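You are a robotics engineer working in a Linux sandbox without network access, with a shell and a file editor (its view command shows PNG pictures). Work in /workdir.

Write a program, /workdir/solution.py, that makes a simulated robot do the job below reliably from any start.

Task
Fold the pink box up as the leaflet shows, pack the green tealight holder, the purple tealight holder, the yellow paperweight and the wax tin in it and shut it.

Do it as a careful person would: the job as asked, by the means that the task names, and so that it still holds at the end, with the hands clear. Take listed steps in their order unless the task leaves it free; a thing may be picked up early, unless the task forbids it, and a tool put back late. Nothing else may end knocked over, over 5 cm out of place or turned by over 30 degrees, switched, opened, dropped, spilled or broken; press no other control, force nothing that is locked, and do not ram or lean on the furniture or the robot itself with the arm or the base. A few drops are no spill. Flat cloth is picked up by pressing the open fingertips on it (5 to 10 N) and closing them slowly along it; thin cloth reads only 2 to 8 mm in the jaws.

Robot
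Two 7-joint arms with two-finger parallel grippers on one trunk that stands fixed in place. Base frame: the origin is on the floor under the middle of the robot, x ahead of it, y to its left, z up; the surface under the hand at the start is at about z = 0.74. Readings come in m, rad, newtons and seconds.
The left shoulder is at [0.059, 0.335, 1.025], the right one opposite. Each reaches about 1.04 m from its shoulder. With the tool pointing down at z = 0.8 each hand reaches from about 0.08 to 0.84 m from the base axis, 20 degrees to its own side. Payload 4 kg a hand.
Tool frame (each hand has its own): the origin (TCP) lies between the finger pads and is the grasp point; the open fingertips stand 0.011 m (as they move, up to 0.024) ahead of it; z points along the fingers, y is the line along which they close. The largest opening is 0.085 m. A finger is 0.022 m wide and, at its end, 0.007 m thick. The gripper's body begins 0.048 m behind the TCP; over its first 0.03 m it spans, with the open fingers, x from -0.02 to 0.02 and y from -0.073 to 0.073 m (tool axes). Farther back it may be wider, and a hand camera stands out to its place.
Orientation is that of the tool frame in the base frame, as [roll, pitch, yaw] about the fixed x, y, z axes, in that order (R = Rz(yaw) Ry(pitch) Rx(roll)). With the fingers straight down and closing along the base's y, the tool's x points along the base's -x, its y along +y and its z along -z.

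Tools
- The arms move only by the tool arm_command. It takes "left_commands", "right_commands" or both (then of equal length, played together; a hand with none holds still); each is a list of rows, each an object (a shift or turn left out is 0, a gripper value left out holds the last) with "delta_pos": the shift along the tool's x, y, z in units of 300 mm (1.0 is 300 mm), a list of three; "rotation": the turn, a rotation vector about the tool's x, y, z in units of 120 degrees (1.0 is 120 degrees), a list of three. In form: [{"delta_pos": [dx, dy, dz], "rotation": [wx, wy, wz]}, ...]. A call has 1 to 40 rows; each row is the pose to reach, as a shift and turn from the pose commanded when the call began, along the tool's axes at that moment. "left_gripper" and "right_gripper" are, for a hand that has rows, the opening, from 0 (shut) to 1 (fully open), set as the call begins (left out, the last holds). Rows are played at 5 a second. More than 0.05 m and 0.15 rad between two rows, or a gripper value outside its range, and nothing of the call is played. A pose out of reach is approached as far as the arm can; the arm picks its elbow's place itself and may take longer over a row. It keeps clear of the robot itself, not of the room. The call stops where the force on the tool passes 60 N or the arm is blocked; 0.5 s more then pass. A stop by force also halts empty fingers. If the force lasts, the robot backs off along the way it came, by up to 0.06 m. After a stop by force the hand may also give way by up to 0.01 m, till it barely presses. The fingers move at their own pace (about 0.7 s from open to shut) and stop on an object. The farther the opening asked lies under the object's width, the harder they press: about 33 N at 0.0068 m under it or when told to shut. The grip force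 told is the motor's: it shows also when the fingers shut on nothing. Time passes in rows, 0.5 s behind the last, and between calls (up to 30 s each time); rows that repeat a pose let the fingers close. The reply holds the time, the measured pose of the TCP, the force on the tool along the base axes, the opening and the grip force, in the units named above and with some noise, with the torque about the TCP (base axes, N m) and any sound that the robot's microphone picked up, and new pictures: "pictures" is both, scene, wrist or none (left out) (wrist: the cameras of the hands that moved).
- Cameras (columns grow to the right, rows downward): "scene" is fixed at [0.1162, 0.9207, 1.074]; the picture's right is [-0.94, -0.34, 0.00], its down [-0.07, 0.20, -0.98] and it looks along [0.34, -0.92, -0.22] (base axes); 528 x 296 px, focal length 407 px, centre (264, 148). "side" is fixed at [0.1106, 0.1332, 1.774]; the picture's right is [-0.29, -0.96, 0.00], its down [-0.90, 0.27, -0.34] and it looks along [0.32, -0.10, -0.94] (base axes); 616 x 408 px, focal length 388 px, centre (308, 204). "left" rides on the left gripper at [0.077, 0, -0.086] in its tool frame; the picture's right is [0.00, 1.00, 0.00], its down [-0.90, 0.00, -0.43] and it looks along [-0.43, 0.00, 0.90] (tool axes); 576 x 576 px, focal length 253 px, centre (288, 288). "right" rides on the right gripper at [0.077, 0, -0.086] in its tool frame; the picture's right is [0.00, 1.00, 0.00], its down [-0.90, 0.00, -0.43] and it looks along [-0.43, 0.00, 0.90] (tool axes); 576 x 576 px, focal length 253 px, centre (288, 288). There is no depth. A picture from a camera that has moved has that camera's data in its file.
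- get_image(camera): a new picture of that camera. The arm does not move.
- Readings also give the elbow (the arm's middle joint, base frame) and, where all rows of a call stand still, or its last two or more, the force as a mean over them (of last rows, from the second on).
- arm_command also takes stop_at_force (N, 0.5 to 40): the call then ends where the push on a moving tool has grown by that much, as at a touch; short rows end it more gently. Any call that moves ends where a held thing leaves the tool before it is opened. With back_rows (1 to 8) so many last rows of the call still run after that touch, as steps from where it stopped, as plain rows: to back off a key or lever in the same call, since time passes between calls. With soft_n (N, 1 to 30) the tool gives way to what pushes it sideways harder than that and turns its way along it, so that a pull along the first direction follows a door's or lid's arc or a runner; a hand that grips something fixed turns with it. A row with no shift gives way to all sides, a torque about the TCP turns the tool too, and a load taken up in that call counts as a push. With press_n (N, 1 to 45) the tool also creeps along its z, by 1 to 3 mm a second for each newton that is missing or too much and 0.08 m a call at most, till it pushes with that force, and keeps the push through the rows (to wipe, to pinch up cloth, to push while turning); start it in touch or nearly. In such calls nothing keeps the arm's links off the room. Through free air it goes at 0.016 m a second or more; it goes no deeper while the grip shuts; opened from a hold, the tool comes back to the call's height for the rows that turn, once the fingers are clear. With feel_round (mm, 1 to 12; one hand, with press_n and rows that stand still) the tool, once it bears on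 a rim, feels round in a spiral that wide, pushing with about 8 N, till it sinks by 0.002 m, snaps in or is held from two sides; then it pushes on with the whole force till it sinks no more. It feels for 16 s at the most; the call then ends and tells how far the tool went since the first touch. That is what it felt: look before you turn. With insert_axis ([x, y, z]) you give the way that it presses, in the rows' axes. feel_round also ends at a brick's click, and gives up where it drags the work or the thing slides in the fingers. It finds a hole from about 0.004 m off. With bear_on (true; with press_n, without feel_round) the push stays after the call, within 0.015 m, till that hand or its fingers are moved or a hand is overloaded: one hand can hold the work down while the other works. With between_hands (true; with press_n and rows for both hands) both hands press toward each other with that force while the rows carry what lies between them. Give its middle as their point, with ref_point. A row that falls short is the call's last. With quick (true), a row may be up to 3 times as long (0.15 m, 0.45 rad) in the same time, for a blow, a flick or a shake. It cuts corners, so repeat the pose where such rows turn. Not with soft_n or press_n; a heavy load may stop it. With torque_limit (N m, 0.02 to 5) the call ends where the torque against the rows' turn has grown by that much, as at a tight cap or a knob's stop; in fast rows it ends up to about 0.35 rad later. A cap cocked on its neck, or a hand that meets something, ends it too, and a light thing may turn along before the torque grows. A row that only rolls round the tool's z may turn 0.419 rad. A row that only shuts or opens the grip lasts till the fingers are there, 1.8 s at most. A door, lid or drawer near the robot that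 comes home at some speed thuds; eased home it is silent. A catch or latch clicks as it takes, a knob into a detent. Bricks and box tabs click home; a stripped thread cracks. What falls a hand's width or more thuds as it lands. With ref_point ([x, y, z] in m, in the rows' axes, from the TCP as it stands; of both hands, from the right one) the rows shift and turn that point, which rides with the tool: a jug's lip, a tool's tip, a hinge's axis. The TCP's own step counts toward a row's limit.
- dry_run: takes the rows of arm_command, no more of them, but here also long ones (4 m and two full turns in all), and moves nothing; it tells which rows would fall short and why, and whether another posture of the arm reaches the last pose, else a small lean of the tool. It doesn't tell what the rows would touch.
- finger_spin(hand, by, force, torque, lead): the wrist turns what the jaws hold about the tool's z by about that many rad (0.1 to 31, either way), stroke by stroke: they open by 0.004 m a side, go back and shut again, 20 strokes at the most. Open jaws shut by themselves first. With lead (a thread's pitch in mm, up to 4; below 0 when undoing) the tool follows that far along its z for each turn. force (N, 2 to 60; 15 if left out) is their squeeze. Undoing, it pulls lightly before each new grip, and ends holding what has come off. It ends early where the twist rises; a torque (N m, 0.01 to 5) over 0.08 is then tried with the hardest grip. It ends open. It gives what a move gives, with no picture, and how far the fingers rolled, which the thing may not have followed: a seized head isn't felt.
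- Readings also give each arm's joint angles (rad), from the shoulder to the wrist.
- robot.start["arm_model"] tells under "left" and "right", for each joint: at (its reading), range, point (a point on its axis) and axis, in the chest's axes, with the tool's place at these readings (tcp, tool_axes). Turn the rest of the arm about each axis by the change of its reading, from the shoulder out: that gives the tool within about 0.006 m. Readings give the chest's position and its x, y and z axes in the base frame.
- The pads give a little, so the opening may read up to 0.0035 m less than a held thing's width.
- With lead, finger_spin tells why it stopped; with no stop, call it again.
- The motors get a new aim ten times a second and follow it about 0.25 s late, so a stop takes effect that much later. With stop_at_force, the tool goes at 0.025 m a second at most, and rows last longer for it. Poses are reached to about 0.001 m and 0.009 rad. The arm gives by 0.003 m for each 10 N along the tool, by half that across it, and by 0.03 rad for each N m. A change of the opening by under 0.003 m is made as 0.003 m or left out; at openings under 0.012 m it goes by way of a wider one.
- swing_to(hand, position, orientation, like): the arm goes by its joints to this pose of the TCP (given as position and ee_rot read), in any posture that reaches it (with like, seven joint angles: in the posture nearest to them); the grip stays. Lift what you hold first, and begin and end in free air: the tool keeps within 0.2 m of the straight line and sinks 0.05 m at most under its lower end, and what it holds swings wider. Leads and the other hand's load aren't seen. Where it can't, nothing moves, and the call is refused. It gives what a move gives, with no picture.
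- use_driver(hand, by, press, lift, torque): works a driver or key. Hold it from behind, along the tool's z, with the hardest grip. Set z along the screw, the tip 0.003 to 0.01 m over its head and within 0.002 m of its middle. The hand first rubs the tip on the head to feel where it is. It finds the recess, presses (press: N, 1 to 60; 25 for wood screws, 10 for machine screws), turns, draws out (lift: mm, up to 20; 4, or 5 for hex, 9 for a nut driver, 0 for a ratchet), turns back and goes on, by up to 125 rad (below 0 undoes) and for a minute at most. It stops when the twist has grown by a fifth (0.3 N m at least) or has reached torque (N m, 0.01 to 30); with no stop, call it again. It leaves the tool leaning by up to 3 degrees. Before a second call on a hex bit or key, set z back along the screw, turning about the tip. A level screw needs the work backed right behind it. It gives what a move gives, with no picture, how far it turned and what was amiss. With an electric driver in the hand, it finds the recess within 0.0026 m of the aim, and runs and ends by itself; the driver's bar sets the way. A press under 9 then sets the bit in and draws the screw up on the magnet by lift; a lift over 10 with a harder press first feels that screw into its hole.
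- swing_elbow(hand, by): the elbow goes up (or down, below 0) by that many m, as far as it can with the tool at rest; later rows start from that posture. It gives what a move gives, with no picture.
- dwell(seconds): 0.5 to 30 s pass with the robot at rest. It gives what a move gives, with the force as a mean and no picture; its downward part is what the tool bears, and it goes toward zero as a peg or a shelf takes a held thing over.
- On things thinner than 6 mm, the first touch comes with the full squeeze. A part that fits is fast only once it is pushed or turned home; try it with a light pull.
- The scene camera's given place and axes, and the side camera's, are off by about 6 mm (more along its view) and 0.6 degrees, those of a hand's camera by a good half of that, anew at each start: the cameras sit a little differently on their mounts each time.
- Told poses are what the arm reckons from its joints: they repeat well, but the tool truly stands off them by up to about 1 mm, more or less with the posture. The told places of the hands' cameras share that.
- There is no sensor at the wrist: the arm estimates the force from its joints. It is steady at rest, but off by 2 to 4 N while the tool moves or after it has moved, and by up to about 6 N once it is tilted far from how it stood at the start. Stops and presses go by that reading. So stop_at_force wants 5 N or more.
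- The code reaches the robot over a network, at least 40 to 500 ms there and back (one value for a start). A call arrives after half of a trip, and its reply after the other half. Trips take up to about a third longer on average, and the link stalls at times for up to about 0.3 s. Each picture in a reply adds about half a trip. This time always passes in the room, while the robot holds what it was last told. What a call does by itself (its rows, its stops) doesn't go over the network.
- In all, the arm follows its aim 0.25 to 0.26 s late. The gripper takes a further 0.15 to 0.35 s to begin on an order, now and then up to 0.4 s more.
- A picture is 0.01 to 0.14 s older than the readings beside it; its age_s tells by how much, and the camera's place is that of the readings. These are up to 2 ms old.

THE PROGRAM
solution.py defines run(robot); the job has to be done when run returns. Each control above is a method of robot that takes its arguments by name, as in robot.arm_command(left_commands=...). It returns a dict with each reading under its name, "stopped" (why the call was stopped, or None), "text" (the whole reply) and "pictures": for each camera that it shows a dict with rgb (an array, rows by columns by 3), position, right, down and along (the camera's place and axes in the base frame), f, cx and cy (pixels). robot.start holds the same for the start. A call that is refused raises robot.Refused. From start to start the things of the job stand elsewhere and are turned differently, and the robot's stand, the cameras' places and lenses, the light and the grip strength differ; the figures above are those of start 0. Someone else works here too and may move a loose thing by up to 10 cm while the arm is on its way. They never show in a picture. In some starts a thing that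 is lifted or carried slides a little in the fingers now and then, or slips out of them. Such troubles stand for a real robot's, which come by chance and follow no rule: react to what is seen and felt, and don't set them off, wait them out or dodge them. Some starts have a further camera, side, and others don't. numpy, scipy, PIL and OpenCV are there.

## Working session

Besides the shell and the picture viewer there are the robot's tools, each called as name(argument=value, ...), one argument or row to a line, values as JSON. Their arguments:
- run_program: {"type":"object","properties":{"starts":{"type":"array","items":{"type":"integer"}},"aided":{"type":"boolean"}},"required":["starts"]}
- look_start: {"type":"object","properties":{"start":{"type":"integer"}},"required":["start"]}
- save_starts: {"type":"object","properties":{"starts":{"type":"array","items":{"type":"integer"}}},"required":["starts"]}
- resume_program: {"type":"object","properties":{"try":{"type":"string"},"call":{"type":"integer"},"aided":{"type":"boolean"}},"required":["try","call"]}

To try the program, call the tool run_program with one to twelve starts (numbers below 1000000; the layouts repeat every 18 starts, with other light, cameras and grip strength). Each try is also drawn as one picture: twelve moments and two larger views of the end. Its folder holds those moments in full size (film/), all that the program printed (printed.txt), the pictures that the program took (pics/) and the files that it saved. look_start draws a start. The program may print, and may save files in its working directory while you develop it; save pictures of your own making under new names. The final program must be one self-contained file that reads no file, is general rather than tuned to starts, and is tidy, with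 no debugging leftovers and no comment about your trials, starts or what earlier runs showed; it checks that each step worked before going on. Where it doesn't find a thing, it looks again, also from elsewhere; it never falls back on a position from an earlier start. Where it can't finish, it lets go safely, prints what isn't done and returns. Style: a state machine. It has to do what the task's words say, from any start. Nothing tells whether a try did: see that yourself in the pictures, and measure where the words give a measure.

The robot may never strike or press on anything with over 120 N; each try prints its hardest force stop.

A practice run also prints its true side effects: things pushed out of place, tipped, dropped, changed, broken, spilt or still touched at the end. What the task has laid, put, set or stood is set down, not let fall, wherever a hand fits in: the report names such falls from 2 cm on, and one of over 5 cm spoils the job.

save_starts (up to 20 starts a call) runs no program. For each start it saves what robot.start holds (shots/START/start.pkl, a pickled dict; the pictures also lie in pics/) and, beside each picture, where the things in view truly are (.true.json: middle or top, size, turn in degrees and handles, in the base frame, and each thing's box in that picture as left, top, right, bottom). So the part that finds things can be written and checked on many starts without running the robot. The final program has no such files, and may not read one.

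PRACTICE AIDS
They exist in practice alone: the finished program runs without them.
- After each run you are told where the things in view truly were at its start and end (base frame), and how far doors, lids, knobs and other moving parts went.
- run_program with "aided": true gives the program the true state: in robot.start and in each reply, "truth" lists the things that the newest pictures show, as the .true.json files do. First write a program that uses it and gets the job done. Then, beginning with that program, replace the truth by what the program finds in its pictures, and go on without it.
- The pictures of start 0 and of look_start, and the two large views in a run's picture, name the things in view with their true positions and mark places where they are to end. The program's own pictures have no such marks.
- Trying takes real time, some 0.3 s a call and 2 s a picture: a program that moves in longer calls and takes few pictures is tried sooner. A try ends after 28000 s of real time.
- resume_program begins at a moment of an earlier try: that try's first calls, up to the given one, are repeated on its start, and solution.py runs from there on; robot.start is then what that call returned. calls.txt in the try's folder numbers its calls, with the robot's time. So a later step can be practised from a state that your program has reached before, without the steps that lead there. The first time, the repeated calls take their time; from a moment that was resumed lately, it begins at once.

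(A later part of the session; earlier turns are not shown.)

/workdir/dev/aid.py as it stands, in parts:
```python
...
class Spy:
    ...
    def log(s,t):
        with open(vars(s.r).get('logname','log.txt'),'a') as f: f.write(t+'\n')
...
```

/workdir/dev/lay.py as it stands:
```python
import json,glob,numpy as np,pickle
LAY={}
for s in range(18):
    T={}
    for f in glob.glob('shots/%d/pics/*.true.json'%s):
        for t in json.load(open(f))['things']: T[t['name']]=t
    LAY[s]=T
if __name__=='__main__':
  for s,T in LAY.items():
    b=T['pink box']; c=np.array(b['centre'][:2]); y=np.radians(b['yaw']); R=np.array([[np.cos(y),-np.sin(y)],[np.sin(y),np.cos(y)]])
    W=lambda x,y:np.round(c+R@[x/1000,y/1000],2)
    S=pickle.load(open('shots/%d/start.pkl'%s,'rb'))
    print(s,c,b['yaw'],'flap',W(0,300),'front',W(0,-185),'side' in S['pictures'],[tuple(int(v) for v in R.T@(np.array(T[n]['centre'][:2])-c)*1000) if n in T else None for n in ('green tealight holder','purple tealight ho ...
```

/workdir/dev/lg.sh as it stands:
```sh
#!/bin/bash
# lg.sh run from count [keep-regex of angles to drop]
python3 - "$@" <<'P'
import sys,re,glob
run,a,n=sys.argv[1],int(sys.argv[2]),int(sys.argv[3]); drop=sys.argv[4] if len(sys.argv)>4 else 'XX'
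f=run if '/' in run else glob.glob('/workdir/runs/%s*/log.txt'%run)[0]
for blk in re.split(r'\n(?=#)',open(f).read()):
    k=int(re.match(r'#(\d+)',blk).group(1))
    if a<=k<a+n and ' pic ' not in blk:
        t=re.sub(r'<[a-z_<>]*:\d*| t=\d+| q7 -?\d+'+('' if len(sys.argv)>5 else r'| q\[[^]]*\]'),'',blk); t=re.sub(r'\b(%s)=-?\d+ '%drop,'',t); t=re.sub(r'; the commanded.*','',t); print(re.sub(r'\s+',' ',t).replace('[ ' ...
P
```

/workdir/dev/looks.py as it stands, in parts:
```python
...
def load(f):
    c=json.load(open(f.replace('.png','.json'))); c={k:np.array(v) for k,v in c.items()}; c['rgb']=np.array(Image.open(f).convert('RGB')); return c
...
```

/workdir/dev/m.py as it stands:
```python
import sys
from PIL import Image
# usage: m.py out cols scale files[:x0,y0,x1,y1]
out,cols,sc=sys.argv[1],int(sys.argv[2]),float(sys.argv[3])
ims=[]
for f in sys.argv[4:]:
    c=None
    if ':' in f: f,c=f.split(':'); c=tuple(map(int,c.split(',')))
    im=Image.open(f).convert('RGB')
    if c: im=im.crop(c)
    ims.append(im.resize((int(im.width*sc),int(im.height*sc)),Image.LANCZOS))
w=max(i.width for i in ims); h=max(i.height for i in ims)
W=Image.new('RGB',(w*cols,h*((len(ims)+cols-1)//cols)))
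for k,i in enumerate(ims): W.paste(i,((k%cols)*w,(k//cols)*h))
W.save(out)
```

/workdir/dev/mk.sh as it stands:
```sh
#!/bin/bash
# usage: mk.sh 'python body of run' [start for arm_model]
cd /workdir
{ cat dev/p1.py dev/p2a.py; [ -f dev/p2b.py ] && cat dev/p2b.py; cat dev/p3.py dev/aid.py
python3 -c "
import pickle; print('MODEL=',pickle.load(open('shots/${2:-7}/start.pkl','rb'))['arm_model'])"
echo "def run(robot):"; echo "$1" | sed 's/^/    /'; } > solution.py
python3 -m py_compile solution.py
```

```bash
cd /workdir && pkill -f loc.py; sleep 1; (python3 dev/loc.py 0 16 12 > dev/out_b.txt 2>&1 &); python3 dev/loc.py 0 16 0 > dev/out_a.txt 2>&1; sleep 20; cat > dev/so.sh <<'E'
cat "$@" | grep -E "===|ik=|q7=|gap=|q6=|TROUBLE|F[0-9]|Error|^16|line " | sed -E 's/(Ls|Rs|LF|RF|LB|RB|fw|top|in|Lw|Rw)=[0-9]+ //g; s/\[[^]]*\] -?[0-9.]+ [0-9]+//' | cut -c1-170 | tr '\n' '|' | sed 's/===/\n/g'; echo
E
chmod +x dev/so.sh; dev/so.sh dev/out_a.txt dev/out_b.txt
```

```text
 start 0|3 #86 t=121  ik=-88@105|16 #349 t=501 bw=88 lid=92 flap=87  |
 start 12|3 #87 t=133  ik=-53@116|8 #213 t=339  ik=-159@324 q7=14@335|12 #298 t=463  ik=-265@438|16 #366 t=546 bw=88 lid=93 flap=87  |
```

```bash
cd /workdir && dev/mk.sh 'dev_run(robot)'; dev/lg.sh dev/loc0.log 62 12 '[A-Za-z]*' q | cut -c1-150; echo; dev/lg.sh dev/loc12.log 200 6 '[A-Za-z]*' q | cut -c1-150;  dev/lg.sh dev/loc12.log 276 12 '[A-Za-z]*' q | cut -c1-150
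```

```text
#63 approach:778 | l1 [41.9 -10. 90.8] F[0 0 0] g0.4 q[4 40 -14 89 -6 44 -24] [0.5808, 0.0911, 0.7415] 103.9 0
#64 bear:784 | l3 [41.9 -10. 10.1] F[0 0 0] g0.4 q[4 48 -14 92 -6 34 -22] [0.5808, 0.0911, 0.7415] 103.9 0
#65 bear:788 | l7 [42.1 -10. 3.8] F[0 0 30] g0.4 q[4 51 -14 92 -6 31 -21] [0.5808, 0.0911, 0.7415] 103.9 0
#66 travel:326 | r24 [-154.1 -97.9 89.8] F[0 0 0] g49.1 q[24 73 -3 14 3 92 -11] [0.5808, 0.091, 0.7415] 103.9 0
#68 approach:778 | r1 [-154.1 -97.9 89.8] F[0 0 0] g49.1 q[24 73 -3 14 3 92 -11] [0.5808, 0.091, 0.7415] 103.9 0
#69 fold_ears:967 | r19 [-80. -41.7 26.8] F[0 -1 0] g49.1 q[31 65 1 44 -1 71 -17] [0.5807, 0.091, 0.7415] 103.9 0
#70 grip:264 | r4 [-81.3 -41.2 24.2] F[-2 0 1] g14.9 q[31 65 1 44 -1 71 -17] [0.5807, 0.091, 0.7415] 103.9 0
#71 grip:264 | r4 [-80.1 -41.5 26.9] F[0 -1 0] g49.1 q[31 65 1 44 -1 71 -17] [0.5807, 0.091, 0.7415] 103.9 0
#72 fold_ears:970 | r9 [-87.3 -94.6 96.8] F[0 0 0] g49.1 q[29 81 2 2 -2 103 -16] [0.5807, 0.091, 0.7415] 103.9 0
#73 lift:268 | r1 [-87.3 -94.6 125. ] F[0 0 0] g49.1 q[29 80 4 2 -4 108 -16] [0.5807, 0.091, 0.7415] 103.9 0

#200 crimp:876 | r3 [141.2 205. 5. ] F[0 0 0] g0.4 q[22 86 -13 2 13 94 115] [0.4967, -0.1053, 0.7416] -42.7 0
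#201 crimp:877 | r4 [141.2 205. -0. ] F[0 0 8] g0.4 q[22 86 -13 2 13 93 115] [0.4967, -0.1053, 0.7416] -42.7 0
#202 crimp:879 | r5 [133.8 205.1 0. ] F[9 0 2] g0.4 q[22 82 -13 11 13 88 113] [0.4966, -0.1052, 0.7416] -42.7 0
#203 crimp:884 | r2 [133. 205.4 0.1] F[16 1 3] g0.4 q[22 81 -13 13 13 86 112] [0.4965, -0.105, 0.7416] -42.6 0
#204 crimp:885 | r22 [126.1 205.9 21.4] F[15 2 5] g0.4 q[23 79 -13 15 13 87 111] [0.4961, -0.1046, 0.7416] -42.3 0
#205 crimp:887 | r11 [124.9 204.7 24.8] F[1 -1 0] g0.4 q[22 80 -13 11 13 89 112] [0.4963, -0.1047, 0.7416] -42.4 0
#276 lift:268 | l1 [33. 28.2 110. ] F[0 0 0] g56.2 q[30 61 -38 48 33 79 74] [0.4982, -0.1082, 0.7415] -41.5 0
#277 retreat:815 | l7 [-179.3 175.2 130.1] F[0 0 0] g56.2 q[-4 38 -45 96 30 59 81] [0.4982, -0.1082, 0.7415] -41.5 0 == 11 done
#278 lift:268 | r1 [151.6 -198.8 150. ] F[0 0 0] g0.4 q[5 24 12 103 -6 54 -32] [0.4982, -0.1082, 0.7415] -41.5 0
#279 travel:326 | r14 [289.4 172.2 79.1] F[0 0 0] g69.4 q[7 83 59 2 -61 98 -65] [0.4981, -0.1083, 0.7415] -41.5 0
#281 reach_for:1244 | r2 [289.4 172.3 33.1] F[0 0 0] g69.4 q[9 84 77 2 -78 91 -62] [0.4981, -0.1083, 0.7415] -41.5 0
#282 pack:1175 | r2 [289.4 172.3 11.1] F[0 0 0] g69.4 q[10 85 92 2 -92 88 -62] [0.4981, -0.1083, 0.7415] -41.5 0
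#283 pack:1176 | r6 [289.4 172.3 7.2] F[0 0 1] g51.7 q[9 83 119 2 -119 86 -64] [0.4981, -0.1083, 0.7415] -41.5 0
#284 carry:1180 | r12 [185. -0. 42.6] F[0 0 -1] g51.7 q[38 96 121 75 -106 117 -14] [0.498, -0.1084, 0.7415] -41.5 0
#285 carry:1180 | r13 [185. -0. 42.6] F[0 0 -1] g51.7 q[38 96 120 75 -105 117 80] [0.498, -0.1084, 0.7415] -41.5 0
#286 carry:1180 | r9 [33. -31. 70.6] F[0 0 -1] g51.7 q[60 92 117 99 -88 117 88] [0.498, -0.1085, 0.7415] -41.5 0
```

run_program(
  starts=[7,1,13],
  aided=true,
)

```text
start 7: the program ran to its end; ended at 406 s after 194 calls; force stops 0; side effects: none; picture: runs/044_start7/film.png
truly, at the start (base frame, m): pink box middle [0.427, 0.036, 0.741], turned -103.0 degrees; green tealight holder middle [0.514, 0.244, 0.751], turned 124.0 degrees; pink box inside top [0.429, 0.035, 0.743], turned -103.0 degrees; purple tealight holder middle [0.476, -0.268, 0.751], turned -67.0 degrees; yellow paperweight middle [0.383, -0.204, 0.749], turned 157.0 degrees; wax tin middle [0.367, 0.279, 0.749], turned -1.0 degrees; pink box right back ear middle [0.495, -0.094, 0.741], turned to 0.0 degrees (shut 90.0, open 0.0); pink box right lid wing middle [0.59, -0.106, 0.741], turned to 0.0 degrees (shut 90.0, open 0.0); pink box left side middle [0.453, 0.144, 0.741], turned to 0.0 degrees (shut 90.0, open 0.0); pink box left front ear middle [0.358, 0.166, 0.741], turned to -0.0 degrees (shut 90.0, open 0.0); pink box left back ear middle [0.546, 0.122, 0.741], turned to 0.0 degrees (shut 90.0, open 0.0); pink box right side middle [0.402, -0.073, 0.741], turned to 0.0 degrees (shut 90.0, open 0.0); pink box back wall middle [0.521, 0.014, 0.741], turned to -0.0 degrees (shut 90.0, open 0.0); pink box lid middle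 [0.61, -0.007, 0.741], turned to 0.0 degrees (shut 90.0, open 0.0); pink box left lid wing middle [0.635, 0.09, 0.741], turned to 0.0 degrees (shut 90.0, open 0.0); pink box lid flap middle [0.694, -0.027, 0.741], turned to 0.0 degrees (shut 90.0, open 0.0)
truly, at the end (base frame, m): pink box middle [0.539, 0.115, 0.741], turned -54.0 degrees; green tealight holder middle [0.512, 0.246, 0.751], turned 123.0 degrees; pink box inside top [0.54, 0.116, 0.743], turned -54.0 degrees; purple tealight holder middle [0.476, -0.268, 0.751], turned -67.0 degrees; yellow paperweight middle [0.311, -0.253, 0.749], turned 158.0 degrees; wax tin middle [0.367, 0.279, 0.749], turned -1.0 degrees; pink box right front ear middle [0.522, 0.019, 0.775], turned to 87.6 degrees (shut 90.0, open 0.0); pink box left back ear middle [0.554, 0.212, 0.774], turned to 86.7 degrees (shut 90.0, open 0.0); pink box left side middle [0.483, 0.192, 0.765], turned to 69.9 degrees (shut 90.0, open 0.0); pink box left lid wing middle [0.633, 0.308, 0.742], turned to 0.5 degrees (shut 90.0, open 0.0); pink box inner wall middle [0.418, 0.027, 0.755], turned to 23.2 degrees (shut 90.0, open 0.0); pink box wall top middle [0.438, 0.042, 0.744], turned to 0.1 degrees (shut 90.0, open 0.0); pink box right side middle [0.595, 0.038, 0.765], turned to 69.6 degrees (shut 90.0, open 0.0); pink box front wall middle [0.461, 0.058, 0.743], turned to 3.1 degrees (shut 90.0, open 0.0); pink box left front ear middle [0.442, 0.128, 0.775], turned to 86.4 degrees (shut 90.0, open 0.0); pink box back wall middle [0.616, 0.171, 0.741], turned to 0.0 degrees (shut 90.0, open 0.0)
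truly, parts that move: pink box right back ear turns from 90 (shut) to 0 (open) degrees: 0 at the start, -1.7 to 161.8 on the way, 87.8 at the end; pink box right lid wing turns from 90 (shut) to 0 (open) degrees: 0 at the start, 0 to 0 on the way, 0 at the end; pink box left side turns from 90 (shut) to 0 (open) degrees: 0 at the start, 0 to 135.4 on the way, 69.9 at the end; pink box left front ear turns from 90 (shut) to 0 (open) degrees: -0 at the start, -1.9 to 160.9 on the way, 86.4 at the end; pink box left back ear turns from 90 (shut) to 0 (open) degrees: 0 at the start, -1.9 to 162.3 on the way, 86.7 at the end; pink box right side turns from 90 (shut) to 0 (open) degrees: 0 at the start, 0 to 135.3 on the way, 69.6 at the end; pink box back wall turns from 90 (shut) to 0 (open) degrees: -0 at the start, -0.6 to 0.2 on the way, 0 at the end; pink box lid turns from 90 (shut) to 0 (open) degrees: 0 at the start, -0.1 to 0.1 on the way, 0 at the end
0#24 1#46 2#68 3#94 4#120   !#136 lift:268<stands:819<lock_front:1006 right hand out of reach, approached as far as the arm can: row 2 (row 2: the arm would meet the other arm; short by 0.012 m and 0.0 rad)
  !#138 lock_front:1010<dev_run:1440<run:1451 right hand out of reach, approached as far as the arm can: row 1 (row 1: the arm would meet the other arm; short by 0.031 m and 0.0 rad)
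  !#139 lock_front:1011<dev_run:1440<run:1451 right hand out of reach, approached as far as the arm can: row 1 (row 1: the arm would meet the other arm; short by 0.008 m and 0.0 rad)
5 roll the front wall over the ears #161 TROUBLE the right hand finds no hold at the expected height Ls=70 Rs=70 LF=86 RF=88 LB=87 RB=88 in=23 [0.538, 0.114, 0.742] -54.0 0 
  !#177 bear:788<hold:795<lock_front:1002 stops so far: 1
  !#177 bear:788<hold:795<lock_front:1002 stopped in row 13 (right hand): the arm was blocked; the commanded pose is now the measured one
5 roll the front wall over the ears #177 TROUBLE a move was stopped: stopped in row 13 (right hand): the arm was blocked; the commanded pose is now the measured one Ls=70 Rs=70 LF=86 RF=88 LB=87 RB=88 fw=3 in=23 [0.538, 0.115, 0.741] -54.0 0 
  !#178 let_go:802<retreat:807<dev_run:1445 stops so far: 1
  !#179 lift:268<retreat:808<dev_run:1445 stops so far: 1
  !#180 retreat:815<dev_run:1445<run:1451 stops so far: 1
  !#181 lift:268<overview:829<take_stock:837 stops so far: 1
  !#182 overview:830<take_stock:837<dev_run:1439 stops so far: 1
  !#185 lift:268<retreat:808<dev_run:1439 stops so far: 1
  !#186 retreat:815<dev_run:1439<run:1451 stops so far: 1
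  !#187 travel:326<approach:775<hold:794 stops so far: 1
  !#189 approach:778<hold:794<lock_front:1002 stops so far: 1
  !#190 bear:784<hold:795<lock_front:1002 stops so far: 1
  !#191 bear:788<hold:795<lock_front:1002 stops so far: 2
  !#191 bear:788<hold:795<lock_front:1002 stopped in row 13 (right hand): the arm was blocked; the commanded pose is now the measured one
5 roll the front wall over the ears #191 TROUBLE a move was stopped: stopped in row 13 (right hand): the arm was blocked; the commanded pose is now the measured one Ls=70 Rs=70 LF=86 RF=88 LB=87 RB=88 fw=3 in=23 [0.539, 0.115, 0.741] -54.0 0 
  !#192 let_go:802<retreat:807<dev_run:1445 stops so far: 2
  !#193 lift:268<retreat:808<dev_run:1445 stops so far: 2
  !#194 retreat:815<dev_run:1445<run:1451 stops so far: 2

start 1: the program ran to its end; ended at 358 s after 162 calls; force stops 0; side effects: none; picture: runs/044_start1/film.png
truly, at the start (base frame, m): pink box middle [0.383, -0.089, 0.741], turned -72.0 degrees; green tealight holder middle [0.327, 0.182, 0.751], turned -39.0 degrees; pink box inside top [0.385, -0.089, 0.743], turned -72.0 degrees; purple tealight holder middle [0.329, -0.328, 0.751], turned -175.0 degrees; yellow paperweight middle [0.472, -0.32, 0.749], turned -117.0 degrees; wax tin middle [0.45, 0.141, 0.749], turned 143.0 degrees; pink box left lid wing middle [0.533, 0.065, 0.741], turned to 0.0 degrees (shut 90.0, open 0.0); pink box left back ear middle [0.44, 0.046, 0.741], turned to 0.0 degrees (shut 90.0, open 0.0); pink box lid middle [0.561, -0.031, 0.741], turned to -0.0 degrees (shut 90.0, open 0.0); pink box lid flap middle [0.643, -0.005, 0.741], turned to 0.0 degrees (shut 90.0, open 0.0); pink box back wall middle [0.474, -0.06, 0.741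], turned to -0.0 degrees (shut 90.0, open 0.0); pink box left side middle [0.348, 0.016, 0.741], turned to 0.0 degrees (shut 90.0, open 0.0); pink box right lid wing middle [0.595, -0.126, 0.741], turned to 0.0 degrees (shut 90.0, open 0.0); pink box right back ear middle [0.508, -0.165, 0.741], turned to 0.0 degrees (shut 90.0, open 0.0); pink box right side middle [0.417, -0.195, 0.741], turned to 0.0 degrees (shut 90.0, open 0.0); pink box right front ear middle [0.325, -0.225, 0.741], turned to -0.0 degrees (shut 90.0, open 0.0)
truly, at the end (base frame, m): pink box middle [0.385, -0.089, 0.741], turned -72.0 degrees; green tealight holder middle [0.327, 0.182, 0.751], turned -39.0 degrees; pink box inside top [0.387, -0.089, 0.743], turned -72.0 degrees; purple tealight holder middle [0.404, -0.326, 0.751], turned -170.0 degrees; yellow paperweight middle [0.472, -0.32, 0.749], turned -117.0 degrees; wax tin middle [0.45, 0.141, 0.749], turned 143.0 degrees; pink box left back ear middle [0.43, -0.002, 0.774], turned to 87.4 degrees (shut 90.0, open 0.0); pink box right side middle [0.415, -0.179, 0.765], turned to 70.0 degrees (shut 90.0, open 0.0); pink box left lid wing middle [0.535, 0.066, 0.742], turned to 0.0 degrees (shut 90.0, open 0.0); pink box left side middle [0.356, 0.001, 0.765], turned to 70.0 degrees (shut 90.0, open 0.0); pink box right front ear middle [0.341, -0.175, 0.775], turned to 88.3 degrees (shut 90.0, open 0.0); folded teal t-shirt middle [0.396, -0.545, 0.771], turned -89.0 degrees; pink box right back ear middle [0.473, -0.133, 0.774], turned to 86.7 degrees (shut 90.0, open 0.0); folded teal t-shirt middle [0.399, -0.54, 0.75], turned -91.0 degrees; pink box left front ear middle [0.297, -0.047, 0.775], turned to 86.0 degrees (shut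 90.0, open 0.0); pink box back wall middle [0.477, -0.059, 0.742], turned to 0.0 degrees (shut 90.0, open 0.0)
truly, parts that move: pink box left lid wing turns from 90 (shut) to 0 (open) degrees: 0 at the start, 0 to 0 on the way, 0 at the end; pink box left back ear turns from 90 (shut) to 0 (open) degrees: 0 at the start, -1.8 to 161.6 on the way, 87.4 at the end; pink box lid turns from 90 (shut) to 0 (open) degrees: -0 at the start, -0.1 to -0 on the way, -0 at the end; pink box lid flap turns from 90 (shut) to 0 (open) degrees: 0 at the start, 0 to 0 on the way, 0 at the end; pink box back wall turns from 90 (shut) to 0 (open) degrees: -0 at the start, -0 to 0.2 on the way, 0 at the end; pink box left side turns from 90 (shut) to 0 (open) degrees: 0 at the start, 0 to 135.5 on the way, 70 at the end; pink box right lid wing turns from 90 (shut) to 0 (open) degrees: 0 at the start, 0 to 0 on the way, 0 at the end; pink box right back ear turns from 90 (shut) to 0 (open) degrees: 0 at the start, -2.2 to 160.2 on the way, 86.7 at the end
0#16 1#38 2#60 3#86 4#112   !#118 travel:326<approach:775<lock_front:1003 left hand out of reach, approached as far as the arm can: row 13 (row 13: the arm would meet the other arm; short by 0.018 m and 0.0 rad)
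  !#119 arrive:336<travel:327<approach:775 left hand out of reach, approached as far as the arm can: row 1 (row 1: the arm would meet the other arm; short by 0.018 m and 0.0 rad)
  !#120 arrive:336<travel:327<approach:775 left hand out of reach, approached as far as the arm can: row 1 (row 1: the arm would meet the other arm; short by 0.018 m and 0.0 rad)
  !#121 arrive:336<travel:327<approach:775 left hand out of reach, approached as far as the arm can: row 1 (row 1: the arm would meet the other arm; short by 0.018 m and 0.0 rad)
5 roll the front wall over the ears #121 TROUBLE the left hand does not get where it should Ls=70 Rs=70 LF=86 RF=88 LB=88 RB=87 [0.382, -0.09, 0.741] -72.0 0 
5 roll the front wall over the ears #142 TROUBLE the finger does not find the edge of the card Ls=70 Rs=70 LF=86 RF=88 LB=88 RB=87 [0.381, -0.091, 0.741] -72.0 0 
5 roll the front wall over the ears #159 TROUBLE the box is not seen where it should be Ls=70 Rs=70 LF=86 RF=88 LB=87 RB=87 [0.385, -0.089, 0.741] -72.0 0

start 13: the program ran to its end; ended at 362 s after 174 calls; force stops 0; side effects: none; picture: runs/044_start13/film.png
truly, at the start (base frame, m): pink box middle [0.486, 0.017, 0.741], turned -104.0 degrees; green tealight holder middle [0.58, 0.227, 0.751], turned 88.0 degrees; pink box inside top [0.487, 0.017, 0.743], turned -104.0 degrees; purple tealight holder middle [0.454, -0.193, 0.751], turned 41.0 degrees; yellow paperweight middle [0.48, -0.286, 0.749], turned 71.0 degrees; wax tin middle [0.356, 0.223, 0.749], turned -65.0 degrees; pink box right back ear middle [0.551, -0.114, 0.741], turned to 0.0 degrees (shut 90.0, open 0.0); pink box right side middle [0.458, -0.09, 0.741], turned to 0.0 degrees (shut 90.0, open 0.0); pink box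 right lid wing middle [0.645, -0.127, 0.741], turned to 0.0 degrees (shut 90.0, open 0.0); pink box left side middle [0.513, 0.125, 0.741], turned to 0.0 degrees (shut 90.0, open 0.0); pink box left front ear middle [0.418, 0.149, 0.741], turned to -0.0 degrees (shut 90.0, open 0.0); pink box right front ear middle [0.364, -0.066, 0.741], turned to -0.0 degrees (shut 90.0, open 0.0); pink box back wall middle [0.579, -0.006, 0.741], turned to -0.0 degrees (shut 90.0, open 0.0); pink box left back ear middle [0.606, 0.102, 0.741], turned to 0.0 degrees (shut 90.0, open 0.0); pink box lid middle [0.667, -0.029, 0.741], turned to 0.0 degrees (shut 90.0, open 0.0); pink box front wall middle [0.392, 0.041, 0.741], turned to -0.0 degrees (shut 90.0, open 0.0)
truly, at the end (base frame, m): pink box middle [0.485, 0.017, 0.741], turned -105.0 degrees; green tealight holder middle [0.58, 0.227, 0.751], turned 88.0 degrees; pink box inside top [0.486, 0.016, 0.743], turned -105.0 degrees; purple tealight holder middle [0.454, -0.193, 0.751], turned 41.0 degrees; yellow paperweight middle [0.48, -0.286, 0.749], turned 71.0 degrees; wax tin middle [0.356, 0.223, 0.749], turned -65.0 degrees; pink box left side middle [0.509, 0.109, 0.765], turned to 68.9 degrees (shut 90.0, open 0.0); pink box right side middle [0.461, -0.075, 0.765], turned to 69.1 degrees (shut 90.0, open 0.0); pink box left front ear middle [0.434, 0.1, 0.775], turned to 86.3 degrees (shut 90.0, open 0.0); pink box right back ear middle [0.53, -0.067, 0.774], turned to 95.6 degrees (shut 90.0, open 0.0); pink box right lid wing middle [0.643, -0.128, 0.742], turned to 0.0 degrees (shut 90.0, open 0.0); pink box right front ear middle [0.4, -0.031, 0.775], turned to 86.8 degrees (shut 90.0, open 0.0); pink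 box left back ear middle [0.57, 0.067, 0.774], turned to 86.4 degrees (shut 90.0, open 0.0); pink box front wall middle [0.391, 0.041, 0.742], turned to 0.1 degrees (shut 90.0, open 0.0); pink box wall top middle [0.364, 0.048, 0.742], turned to -0.0 degrees (shut 90.0, open 0.0); pink box back wall middle [0.578, -0.007, 0.742], turned to 0.1 degrees (shut 90.0, open 0.0)
truly, parts that move: pink box right back ear turns from 90 (shut) to 0 (open) degrees: 0 at the start, -1.4 to 163.8 on the way, 95.6 at the end; pink box right side turns from 90 (shut) to 0 (open) degrees: 0 at the start, 0 to 135 on the way, 69.1 at the end; pink box right lid wing turns from 90 (shut) to 0 (open) degrees: 0 at the start, 0 to 0 on the way, 0 at the end; pink box left side turns from 90 (shut) to 0 (open) degrees: 0 at the start, 0 to 134.5 on the way, 68.9 at the end; pink box left front ear turns from 90 (shut) to 0 (open) degrees: -0 at the start, -0.7 to 160.8 on the way, 86.3 at the end; pink box right front ear turns from 90 (shut) to 0 (open) degrees: -0 at the start, -1.4 to 161.3 on the way, 86.8 at the end; pink box back wall turns from 90 (shut) to 0 (open) degrees: -0 at the start, -0 to 0.2 on the way, 0.1 at the end; pink box left back ear turns from 90 (shut) to 0 (open) degrees: 0 at the start, -0.6 to 161.4 on the way, 86.4 at the end
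9 m and 0.017 rad)
  !#129 arrive:336<travel:327<approach:775 right hand out of reach, approached as far as the arm can: row 1 (row 1: the arm would meet the other arm; short by 0.027 m and 0.035 rad)
  !#130 arrive:336<travel:327<approach:775 right hand out of reach, approached as far as the arm can: row 1 (row 1: the arm would meet the other arm; short by 0.027 m and 0.035 rad)
  !#131 arrive:336<travel:327<approach:775 right hand out of reach, approached as far as the arm can: row 1 (row 1: the arm would meet the other arm; short by 0.027 m and 0.035 rad)
5 roll the front wall over the ears #131 TROUBLE the right hand does not get where it should Ls=69 Rs=69 LF=86 RF=87 LB=86 RB=96 [0.485, 0.017, 0.741] -105.0 0 
  !#147 travel:326<approach:775<lock_front:1003 right hand out of reach, approached as far as the arm can: row 6 (row 6: the arm would meet the other arm; short by 0.021 m and 0.0 rad)
  !#148 arrive:336<travel:327<approach:775 right hand out of reach, approached as far as the arm can: row 1 (row 1: the arm would meet the other arm; short by 0.026 m and 0.0 rad)
  !#149 arrive:336<travel:327<approach:775 right hand out of reach, approached as far as the arm can: row 1 (row 1: the arm would meet the other arm; short by 0.026 m and 0.0 rad)
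  !#150 arrive:336<travel:327<approach:775 right hand out of reach, approached as far as the arm can: row 1 (row 1: the arm would meet the other arm; short by 0.026 m and 0.0 rad)
5 roll the front wall over the ears #150 TROUBLE the right hand does not get where it should Ls=69 Rs=69 LF=86 RF=87 LB=86 RB=96 [0.485, 0.017, 0.741] -105.0 0 
  !#168 travel:326<approach:775<lock_front:1003 right hand out of reach, approached as far as the arm can: row 6 (row 6: the arm would meet the other arm; short by 0.031 m and 0.0 rad)
  !#169 arrive:336<travel:327<approach:775 right hand out of reach, approached as far as the arm can: row 1 (row 1: the arm would meet the other arm; short by 0.032 m and 0.017 rad)
  !#170 arrive:336<travel:327<approach:775 right hand out of reach, approached as far as the arm can: row 1 (row 1: the arm would meet the other arm; short by 0.032 m and 0.0 rad)
  !#171 arrive:336<travel:327<approach:775 right hand out of reach, approached as far as the arm can: row 1 (row 1: the arm would meet the other arm; short by 0.032 m and 0.0 rad)
5 roll the front wall over the ears #171 TROUBLE the right hand does not get where it should Ls=69 Rs=69 LF=86 RF=87 LB=86 RB=96 [0.485, 0.017, 0.741] -105.0 0
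```

```bash
cd /workdir && for a in "044_start7 122 18" "044_start1 113 9" "044_start1 130 13" "044_start13 122 9"; do set -- $a; dev/lg.sh runs/$1/log.txt $2 $3 '[A-Za-z]*' q | grep -E "bear|!|lift|crimp" | sed -E 's/\[0\.[0-9]+, .*\] -?[0-9.]+ 0//; s/out of reach, approached as far as the arm can//' | cut -c1-200; echo; done; grep -h "   V " runs/044_start{1,13}/log.txt | cut -c5-150 | grep -v "find" | tr -s ' ' | tr '\n' '|'
```

```text
#124 bear:784 | l2 [-0.2 20.8 10.2] F[-1 1 -1] g0.0 q[49 49 22 89 -24 55 -4] 
#125 bear:788 | l10 [0.1 21.1 3.1] F[0 7 38] g0.0 q[49 48 22 92 -25 49 -3] 
#129 crimp:876 | r3 [-1. -192.9 5.3] F[0 -2 0] g0.0 q[92 46 40 107 -43 43 139] 
#130 crimp:877 | r4 [-0.9 -193.3 -0. ] F[3 -2 7] g0.0 q[92 47 39 107 -43 42 139] 
#131 crimp:879 | r5 [-0.7 -185. 0.1] F[2 -7 2] g0.0 q[90 47 38 107 -43 42 140] 
#132 crimp:884 | r2 [-0.7 -184.9 0.2] F[3 -17 3] g0.0 q[89 47 39 107 -44 43 142] 
#133 crimp:885 | r22 [-0.6 -176.9 28. ] F[3 -16 7] g0.0 q[89 44 40 106 -41 46 140] 
#134 crimp:887 | r14 [-0.9 -170.3 34.9] F[1 0 0] g0.0 q[91 43 42 105 -39 47 139] 
#135 crimp:889 | r1 [-0.7 -179.9 35.4] F[0 -1 -1] g0.0 q[92 43 43 106 -40 47 138] 
#136 lift:268 | r3 [-0.9 -180.1 82.4] F[0 0 0] g0.0 q[95 39 47 104 -35 53 134]  ! right hand : row 2 (row 2: the arm would meet the other arm; short by 0.
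#138 lock_front:1010 | r5 [-0.5 -179.8 82.2] F[0 0 0] g0.0 q[95 39 47 104 -35 53 135]  ! right hand : row 1 (row 1: the arm would meet the other arm; shor
#139 lock_front:1011 | r22 [-0.5 -179.8 82.2] F[1 0 0] g0.0 q[95 39 47 104 -35 53 135]  ! right hand : row 1 (row 1: the arm would meet the other arm; sho

#116 bear:784 | r2 [-0.1 21.4 11. ] F[0 0 0] g0.0 q[48 43 21 103 -22 46 4] 
#117 bear:788 | r9 [-0.7 21.6 2.9] F[0 9 36] g0.0 q[47 43 20 106 -24 41 5] 
#118 travel:326 | l14 [-17.5 -191.8 91.8] F[-3 1 1] g0.0 q[63 37 -17 94 13 51 77]  ! left hand : row 13 (row 13: the arm would meet the other arm; short by
#119 arrive:336 | l3 [-17.7 -192.1 91.9] F[-3 1 1] g0.0 q[63 37 -17 95 13 51 77]  ! left hand : row 1 (row 1: the arm would meet the other arm; short by 0.
#120 arrive:336 | l3 [-17.7 -192.1 91.9] F[-3 1 1] g0.0 q[63 37 -17 95 13 51 77]  ! left hand : row 1 (row 1: the arm would meet the other arm; short by 0.
#121 arrive:336 | l3 [-17.7 -192.1 91.9] F[-3 1 1] g0.0 q[63 37 -17 95 13 51 77]  ! left hand : row 1 (row 1: the arm would meet the other arm; short by 0.

#134 bear:784 | r2 [-0.9 20.8 10.6] F[-1 0 -1] g0.0 q[41 42 11 103 -14 44 -3] 
#135 bear:788 | r9 [-0.5 21.1 2.9] F[0 8 36] g0.0 q[41 42 11 106 -15 39 -3] 
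#140 crimp:876 | l3 [0.5 -191.2 5. ] F[-2 0 3] g0.0 q[57 49 -27 94 30 44 63] 
#141 crimp:877 | l4 [0.2 -192. -4.2] F[-2 1 2] g0.0 q[58 50 -27 94 30 43 63] 
#142 crimp:879 | l5 [0. -183.4 -5.3] F[-1 -4 1] g0.0 q[56 50 -27 94 31 43 64]  == 5 TROUBLE the finger does not find the edge of the card

#126 bear:784 | l2 [0.2 21.4 11.1] F[1 -2 0] g0.0 q[46 55 23 74 -24 63 -4] 
#127 bear:788 | l11 [0.4 20.5 2.1] F[1 5 39] g0.0 q[46 54 23 79 -25 57 -3] 
#128 travel:326 | r13 [80.4 -183.5 98.6] F[-1 -2 1] g0.0 q[45 26 -12 113 8 42 99]  ! right hand : row 10 (row 10: the arm would meet the other arm; short 
#129 arrive:336 | r5 [80.6 -183.2 98.8] F[-1 -1 1] g0.0 q[45 25 -12 113 8 42 99]  ! right hand : row 1 (row 1: the arm would meet the other arm; short by 
#130 arrive:336 | r5 [80.6 -183.1 98.9] F[-1 -1 1] g0.0 q[45 25 -12 113 8 42 99]  ! right hand : row 1 (row 1: the arm would meet the other arm; short by 

 calibrate [ 1.6 -0. ] -0.2 sup(1430, 65) {'left': [-0.93, 2.55, 5.44, 0.01, 0.26, 0.04], 'right': [1.46, 2.85, -0.87, -0.27, 0.06, 0.02]}| match [ 1.6 -0. ] -0.1 sup(212, 2) | match [0.5 0.3] 0.1 sup(127, 1) | measure 70.50372844345914 [0.2 1.5] 0.4 sup(91, 12) | match [ 0.1 -0.5] 0.3 sup(124, 1) | match [2.3 0.3] 0.1 sup(145, 0) | measure 70.69127694280948 [ 1.7 -0.1] -0.1 sup(119, 2) | match [-0. -0.6] 0.1 sup(108, 1) | match [0.5 0. ] 0.1 sup(66, 2) | measure 88.08373190104355 [1.5 0.2] -0.1 sup(102, 2) | match [-0.4 0.5] -0.5 sup(93, 1) | measure 87.33289916045005 [0.7 0.9] -0.1 sup(196, 3) | match [0.9 0.6] 0.1 sup(182, 1) | match [ 0.4 -0.7] -0.0 sup(128, 1) | measure 87.17150180481664 [-0.1 -0.4] 0.2 sup(251, 8) | match [ 0.3 -0.7] 0.4 sup(140, 4) | measure 87.18892975507721 [ 0.7 -0.4] 0.3 sup(172, 1) | match [ 1.4 -0.5] -0.0 sup(174, 1) | measure 1.177386851368787 [1.6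 0.6] 0.0 sup(416, 4) | measure 1.9788202092839948 [1.6 0.8] 0.0 sup(408, 4) | match [1.6 0.8] 0.0 sup(408, 5) | match [ 1.2 -0.9] -0.0 sup(173, 3) | match [-0.5 -2.4] 0.3 sup(60, 0) | measure 93.32611188552147 [1.4 0.5] 0.1 sup(412, 84) fw+93 in+17| measure 32.84607653409791 [1.4 0.5] 0.1 sup(393, 63) fw+96 in+33| match [1.3 0.5] 0.1 sup(386, 65) fw+96 in+33| match [ 0.5 -1.2] 0.0 sup(171, 8) RF+4 fw+96 in+33| match FAIL [ 0.8 -0.3] 0.0 sup(0, 11) RF+4 fw+96 in+33| calibrate [ 1. -2.1] -0.0 sup(1398, 21) {'left': [0.15, 0.92, 1.07, -0.02, -0.08, -0.04], 'right': [5.32, -3.6, -1.78, -0.1, -0.04, -0.02]}| match [ 0.2 -1.8] -0.1 sup(173, 1) | match [0.8 0.6] 0.3 sup(144, 2) | measure 69.4310231792648 [0.1 0.4] 0.5 sup(121, 2) | match [-0.1 -0.6] 0.4 sup(179, 1) | match [ 0.9 -1.5] 0.2 sup(132, 1) | measure 69.89575383916795 [ 1.5 -1.4] 0.6 sup(116, 6) | match [ 0.7 -0.3] 0.9 sup(177, 1) Rs-5| match [ 1.3 -1.7] 0.7 sup(102, 3) | measure 88.3768480777845 [ 1.2 -1.7] 0.7 sup(220, 6) | match [ 2.1 -2.3] 0.6 sup(139, 2) | measure 95.43494132994859 [ 1. -1.8] 0.5 sup(158, 3) | match [ 0.6 -0.7] 0.8 sup(175, 5) | match [-0.2 0.9] 0.8 sup(90, 1) | measure 86.24775548133098 [-0.2 0.6] 1.0 sup(148, 2) | match [1.5 0.4] 1.0 sup(122, 0) | measure 86.90860177027697 [ 2. -0.1] 0.9 sup(244, 1) | match [ 1.8 -1.7] 0.9 sup(182, 2) | measure 0.5627087908795186 [ 1.2 -0.2] 0.8 sup(434, 9) | measure 2.167166945421418 [ 1.2 -0. ] 0.8 sup(436, 7) | match [1.2 0. ] 0.8 sup(436, 7) | match [ 1.6 -1.2] 0.9 sup(183, 5) | measure -0.16118305987935674 [ 1.1 -1.1] 0.8 sup(433, 12) | measure 2.362931158910396 [ 1.1 -1.1] 0.8 sup(433, 12) | match [ 1.1 -1.1] 0.8 sup(434, 12) | match [ 1.5 -1.6] 0.9 sup(181, 4) fw+4|
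```

```bash
cd /workdir && cat > dev/arm1.py <<'E'
import sys,re,glob,pickle; sys.path.insert(0,'dev')
import numpy as np,cv2
np.set_printoptions(precision=0,suppress=True,linewidth=200)
S=pickle.load(open('shots/7/start.pkl','rb')); chest=np.array(S['chest position'])
def fk(h,q):
    M=S['arm_model'][h]; R=np.eye(3);t=np.zeros(3);Pt=[]
    for p,a,d in zip(np.array(M['point']),np.array(M['axis']),np.radians(q)-M['at']):
        Pt.append(R@p+t); r=cv2.Rodrigues(a/np.linalg.norm(a)*d)[0]; t=R@(p-r@p)+t; R=R@r
    tcp=R@M['tcp']+t; T=R@np.array(M['tool_axes']).T
    return (np.array(Pt+[tcp])+chest)*1000,T
def segs(h,q):
    P,T=fk(h,q); L=lambda a,b:np.linspace(a,b,25)
    return {'up':L(P[1],P[3]),'fore':L(P[3],P[5]),'wrist':L(P[5],P[7]-150*T[:,2]),'hand':L(P[7]-150*T[:,2],P[7]-60*T[:,2]),'cam':L(P[7]+T@[77,-20,-100],P[7]+T@[77,20,-100])}
def dist(l,r):
    A,B=segs('left',l),segs('right',r); return {(a,b):np.linalg.norm(A[a][:,None]-B[b],axis=2).min() for a in A for b in B}
def scan(files):
    for f in files:
        q={}
        for blk in re.split(r'\n(?=#)',open(f).read()):
            for h,v in re.findall(r'\| ([lr])\d+ [^|]*?q\[([^]]*)\]',blk): q[h]=np.array(v.split(),float)
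            if len(q)==2 and len(q['l'])==7 and ' pic ' not in blk: yield f.split('/')[1],blk.split()[0],blk.split()[2].split(':')[0],'other arm' in blk,dict(q)
if __name__=='__main__':
    print(fk('left',np.zeros(7))[0]); lo={}
    for f,n,who,bad,q in scan(sorted(glob.glob('runs/0[34]*/log.txt'))):
        d=dist(q['l'],q['r'])
        if bad and who in('travel','lift'): print(f,n,[(k,int(d[k])) for k in sorted(d,key=d.get)[:3]],'elbows',fk('left',q['l'])[0][3],fk('right',q['r'])[0][3],'wrists',fk('left',q['l'])[0][5],fk('right',q['r'])[0][5])
        elif not bad:
            for k,v in d.items(): k=tuple(sorted(k)); lo[k]=min(lo.get(k,(999,)),(int(v),f,n))
    print({k:v for k,v in lo.items() if v[0]<220})
E
python3 dev/arm1.py; ls runs/044_start1/pics/*.png | tail -12 | tr '\n' ' '; python3 dev/m.py dev/a.png 2 1 $(ls runs/044_start1/pics/*.png | tail -5 | head -1):0,0,576,420 $(ls runs/044_start1/pics/*.png | tail -4 | head -1):0,0,576,420
```

```text
[[  60.  330.  896.]
 [  60.  335. 1025.]
 [  60.  342. 1235.]
 [  60.  335. 1446.]
 [  60.  329. 1654.]
 [  60.  329. 1760.]
 [  60.  329. 1927.]
 [  60.  329. 2069.]]
044_start1 #118 [(('fore', 'up'), 83), (('wrist', 'up'), 83), (('fore', 'fore'), 129)] elbows [ 179.  108. 1362.] [ 261. -123. 1331.] wrists [ 194. -136. 1165.] [ 434.  -79. 1073.]
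044_start13 #128 [(('fore', 'fore'), 123), (('fore', 'wrist'), 123), (('up', 'fore'), 145)] elbows [ 302.   88. 1270.] [ 193. -204. 1404.] wrists [ 535.   12. 1073.] [ 287.  -16. 1170.]
044_start13 #147 [(('fore', 'fore'), 117), (('fore', 'wrist'), 117), (('up', 'fore'), 138)] elbows [ 310.  104. 1276.] [ 129. -136. 1392.] wrists [ 536.    8. 1079.] [ 289.   16. 1167.]
044_start13 #168 [(('fore', 'fore'), 122), (('fore', 'wrist'), 122), (('up', 'fore'), 136)] elbows [ 325.  122. 1277.] [ 196. -171. 1390.] wrists [ 537.   11. 1074.] [ 287.   35. 1170.]
044_start7 #136 [(('up', 'fore'), 110), (('fore', 'fore'), 114), (('fore', 'wrist'), 114)] elbows [ 270.   97. 1305.] [  44.  -62. 1349.] wrists [ 478.   28. 1079.] [ 251.   74. 1156.]
{('up', 'up'): (212, '044_start7', '#166'), ('fore', 'up'): (84, '044_start1', '#139'), ('up', 'wrist'): (84, '044_start1', '#139'), ('hand', 'up'): (181, '044_start1', '#139'), ('cam', 'up'): (160, '044_start1', '#139'), ('fore', 'fore'): (112, '044_start7', '#140'), ('fore', 'wrist'): (112, '044_start7', '#140'), ('fore', 'hand'): (157, '041_start7', '#22'), ('cam', 'fore'): (185, '038_start7', '#14'), ('wrist', 'wrist'): (136, '044_start7', '#147'), ('hand', 'wrist'): (128, '044_start7', '#148'), ('cam', 'wrist'): (112, '044_start1', '#32'), ('hand', 'hand'): (118, '044_start7', '#152'), ('cam', 'hand'): (106, '044_start7', '#62'), ('cam', 'cam'): (142, '044_start1', '#12')}
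runs/044_start1/pics/126_left.png runs/044_start1/pics/128_left.png runs/044_start1/pics/136_left.png runs/044_start1/pics/142_right.png runs/044_start1/pics/157_left.png runs/044_start1/pics/158_right.png runs/044_start1/pics/162_right.png runs/044_start1/pics/169_left.png runs/044_start1/pics/181_left.png runs/044_start1/pics/182_right.png runs/044_start1/pics/186_right.png runs/044_start1/pics/193_left.png 
```

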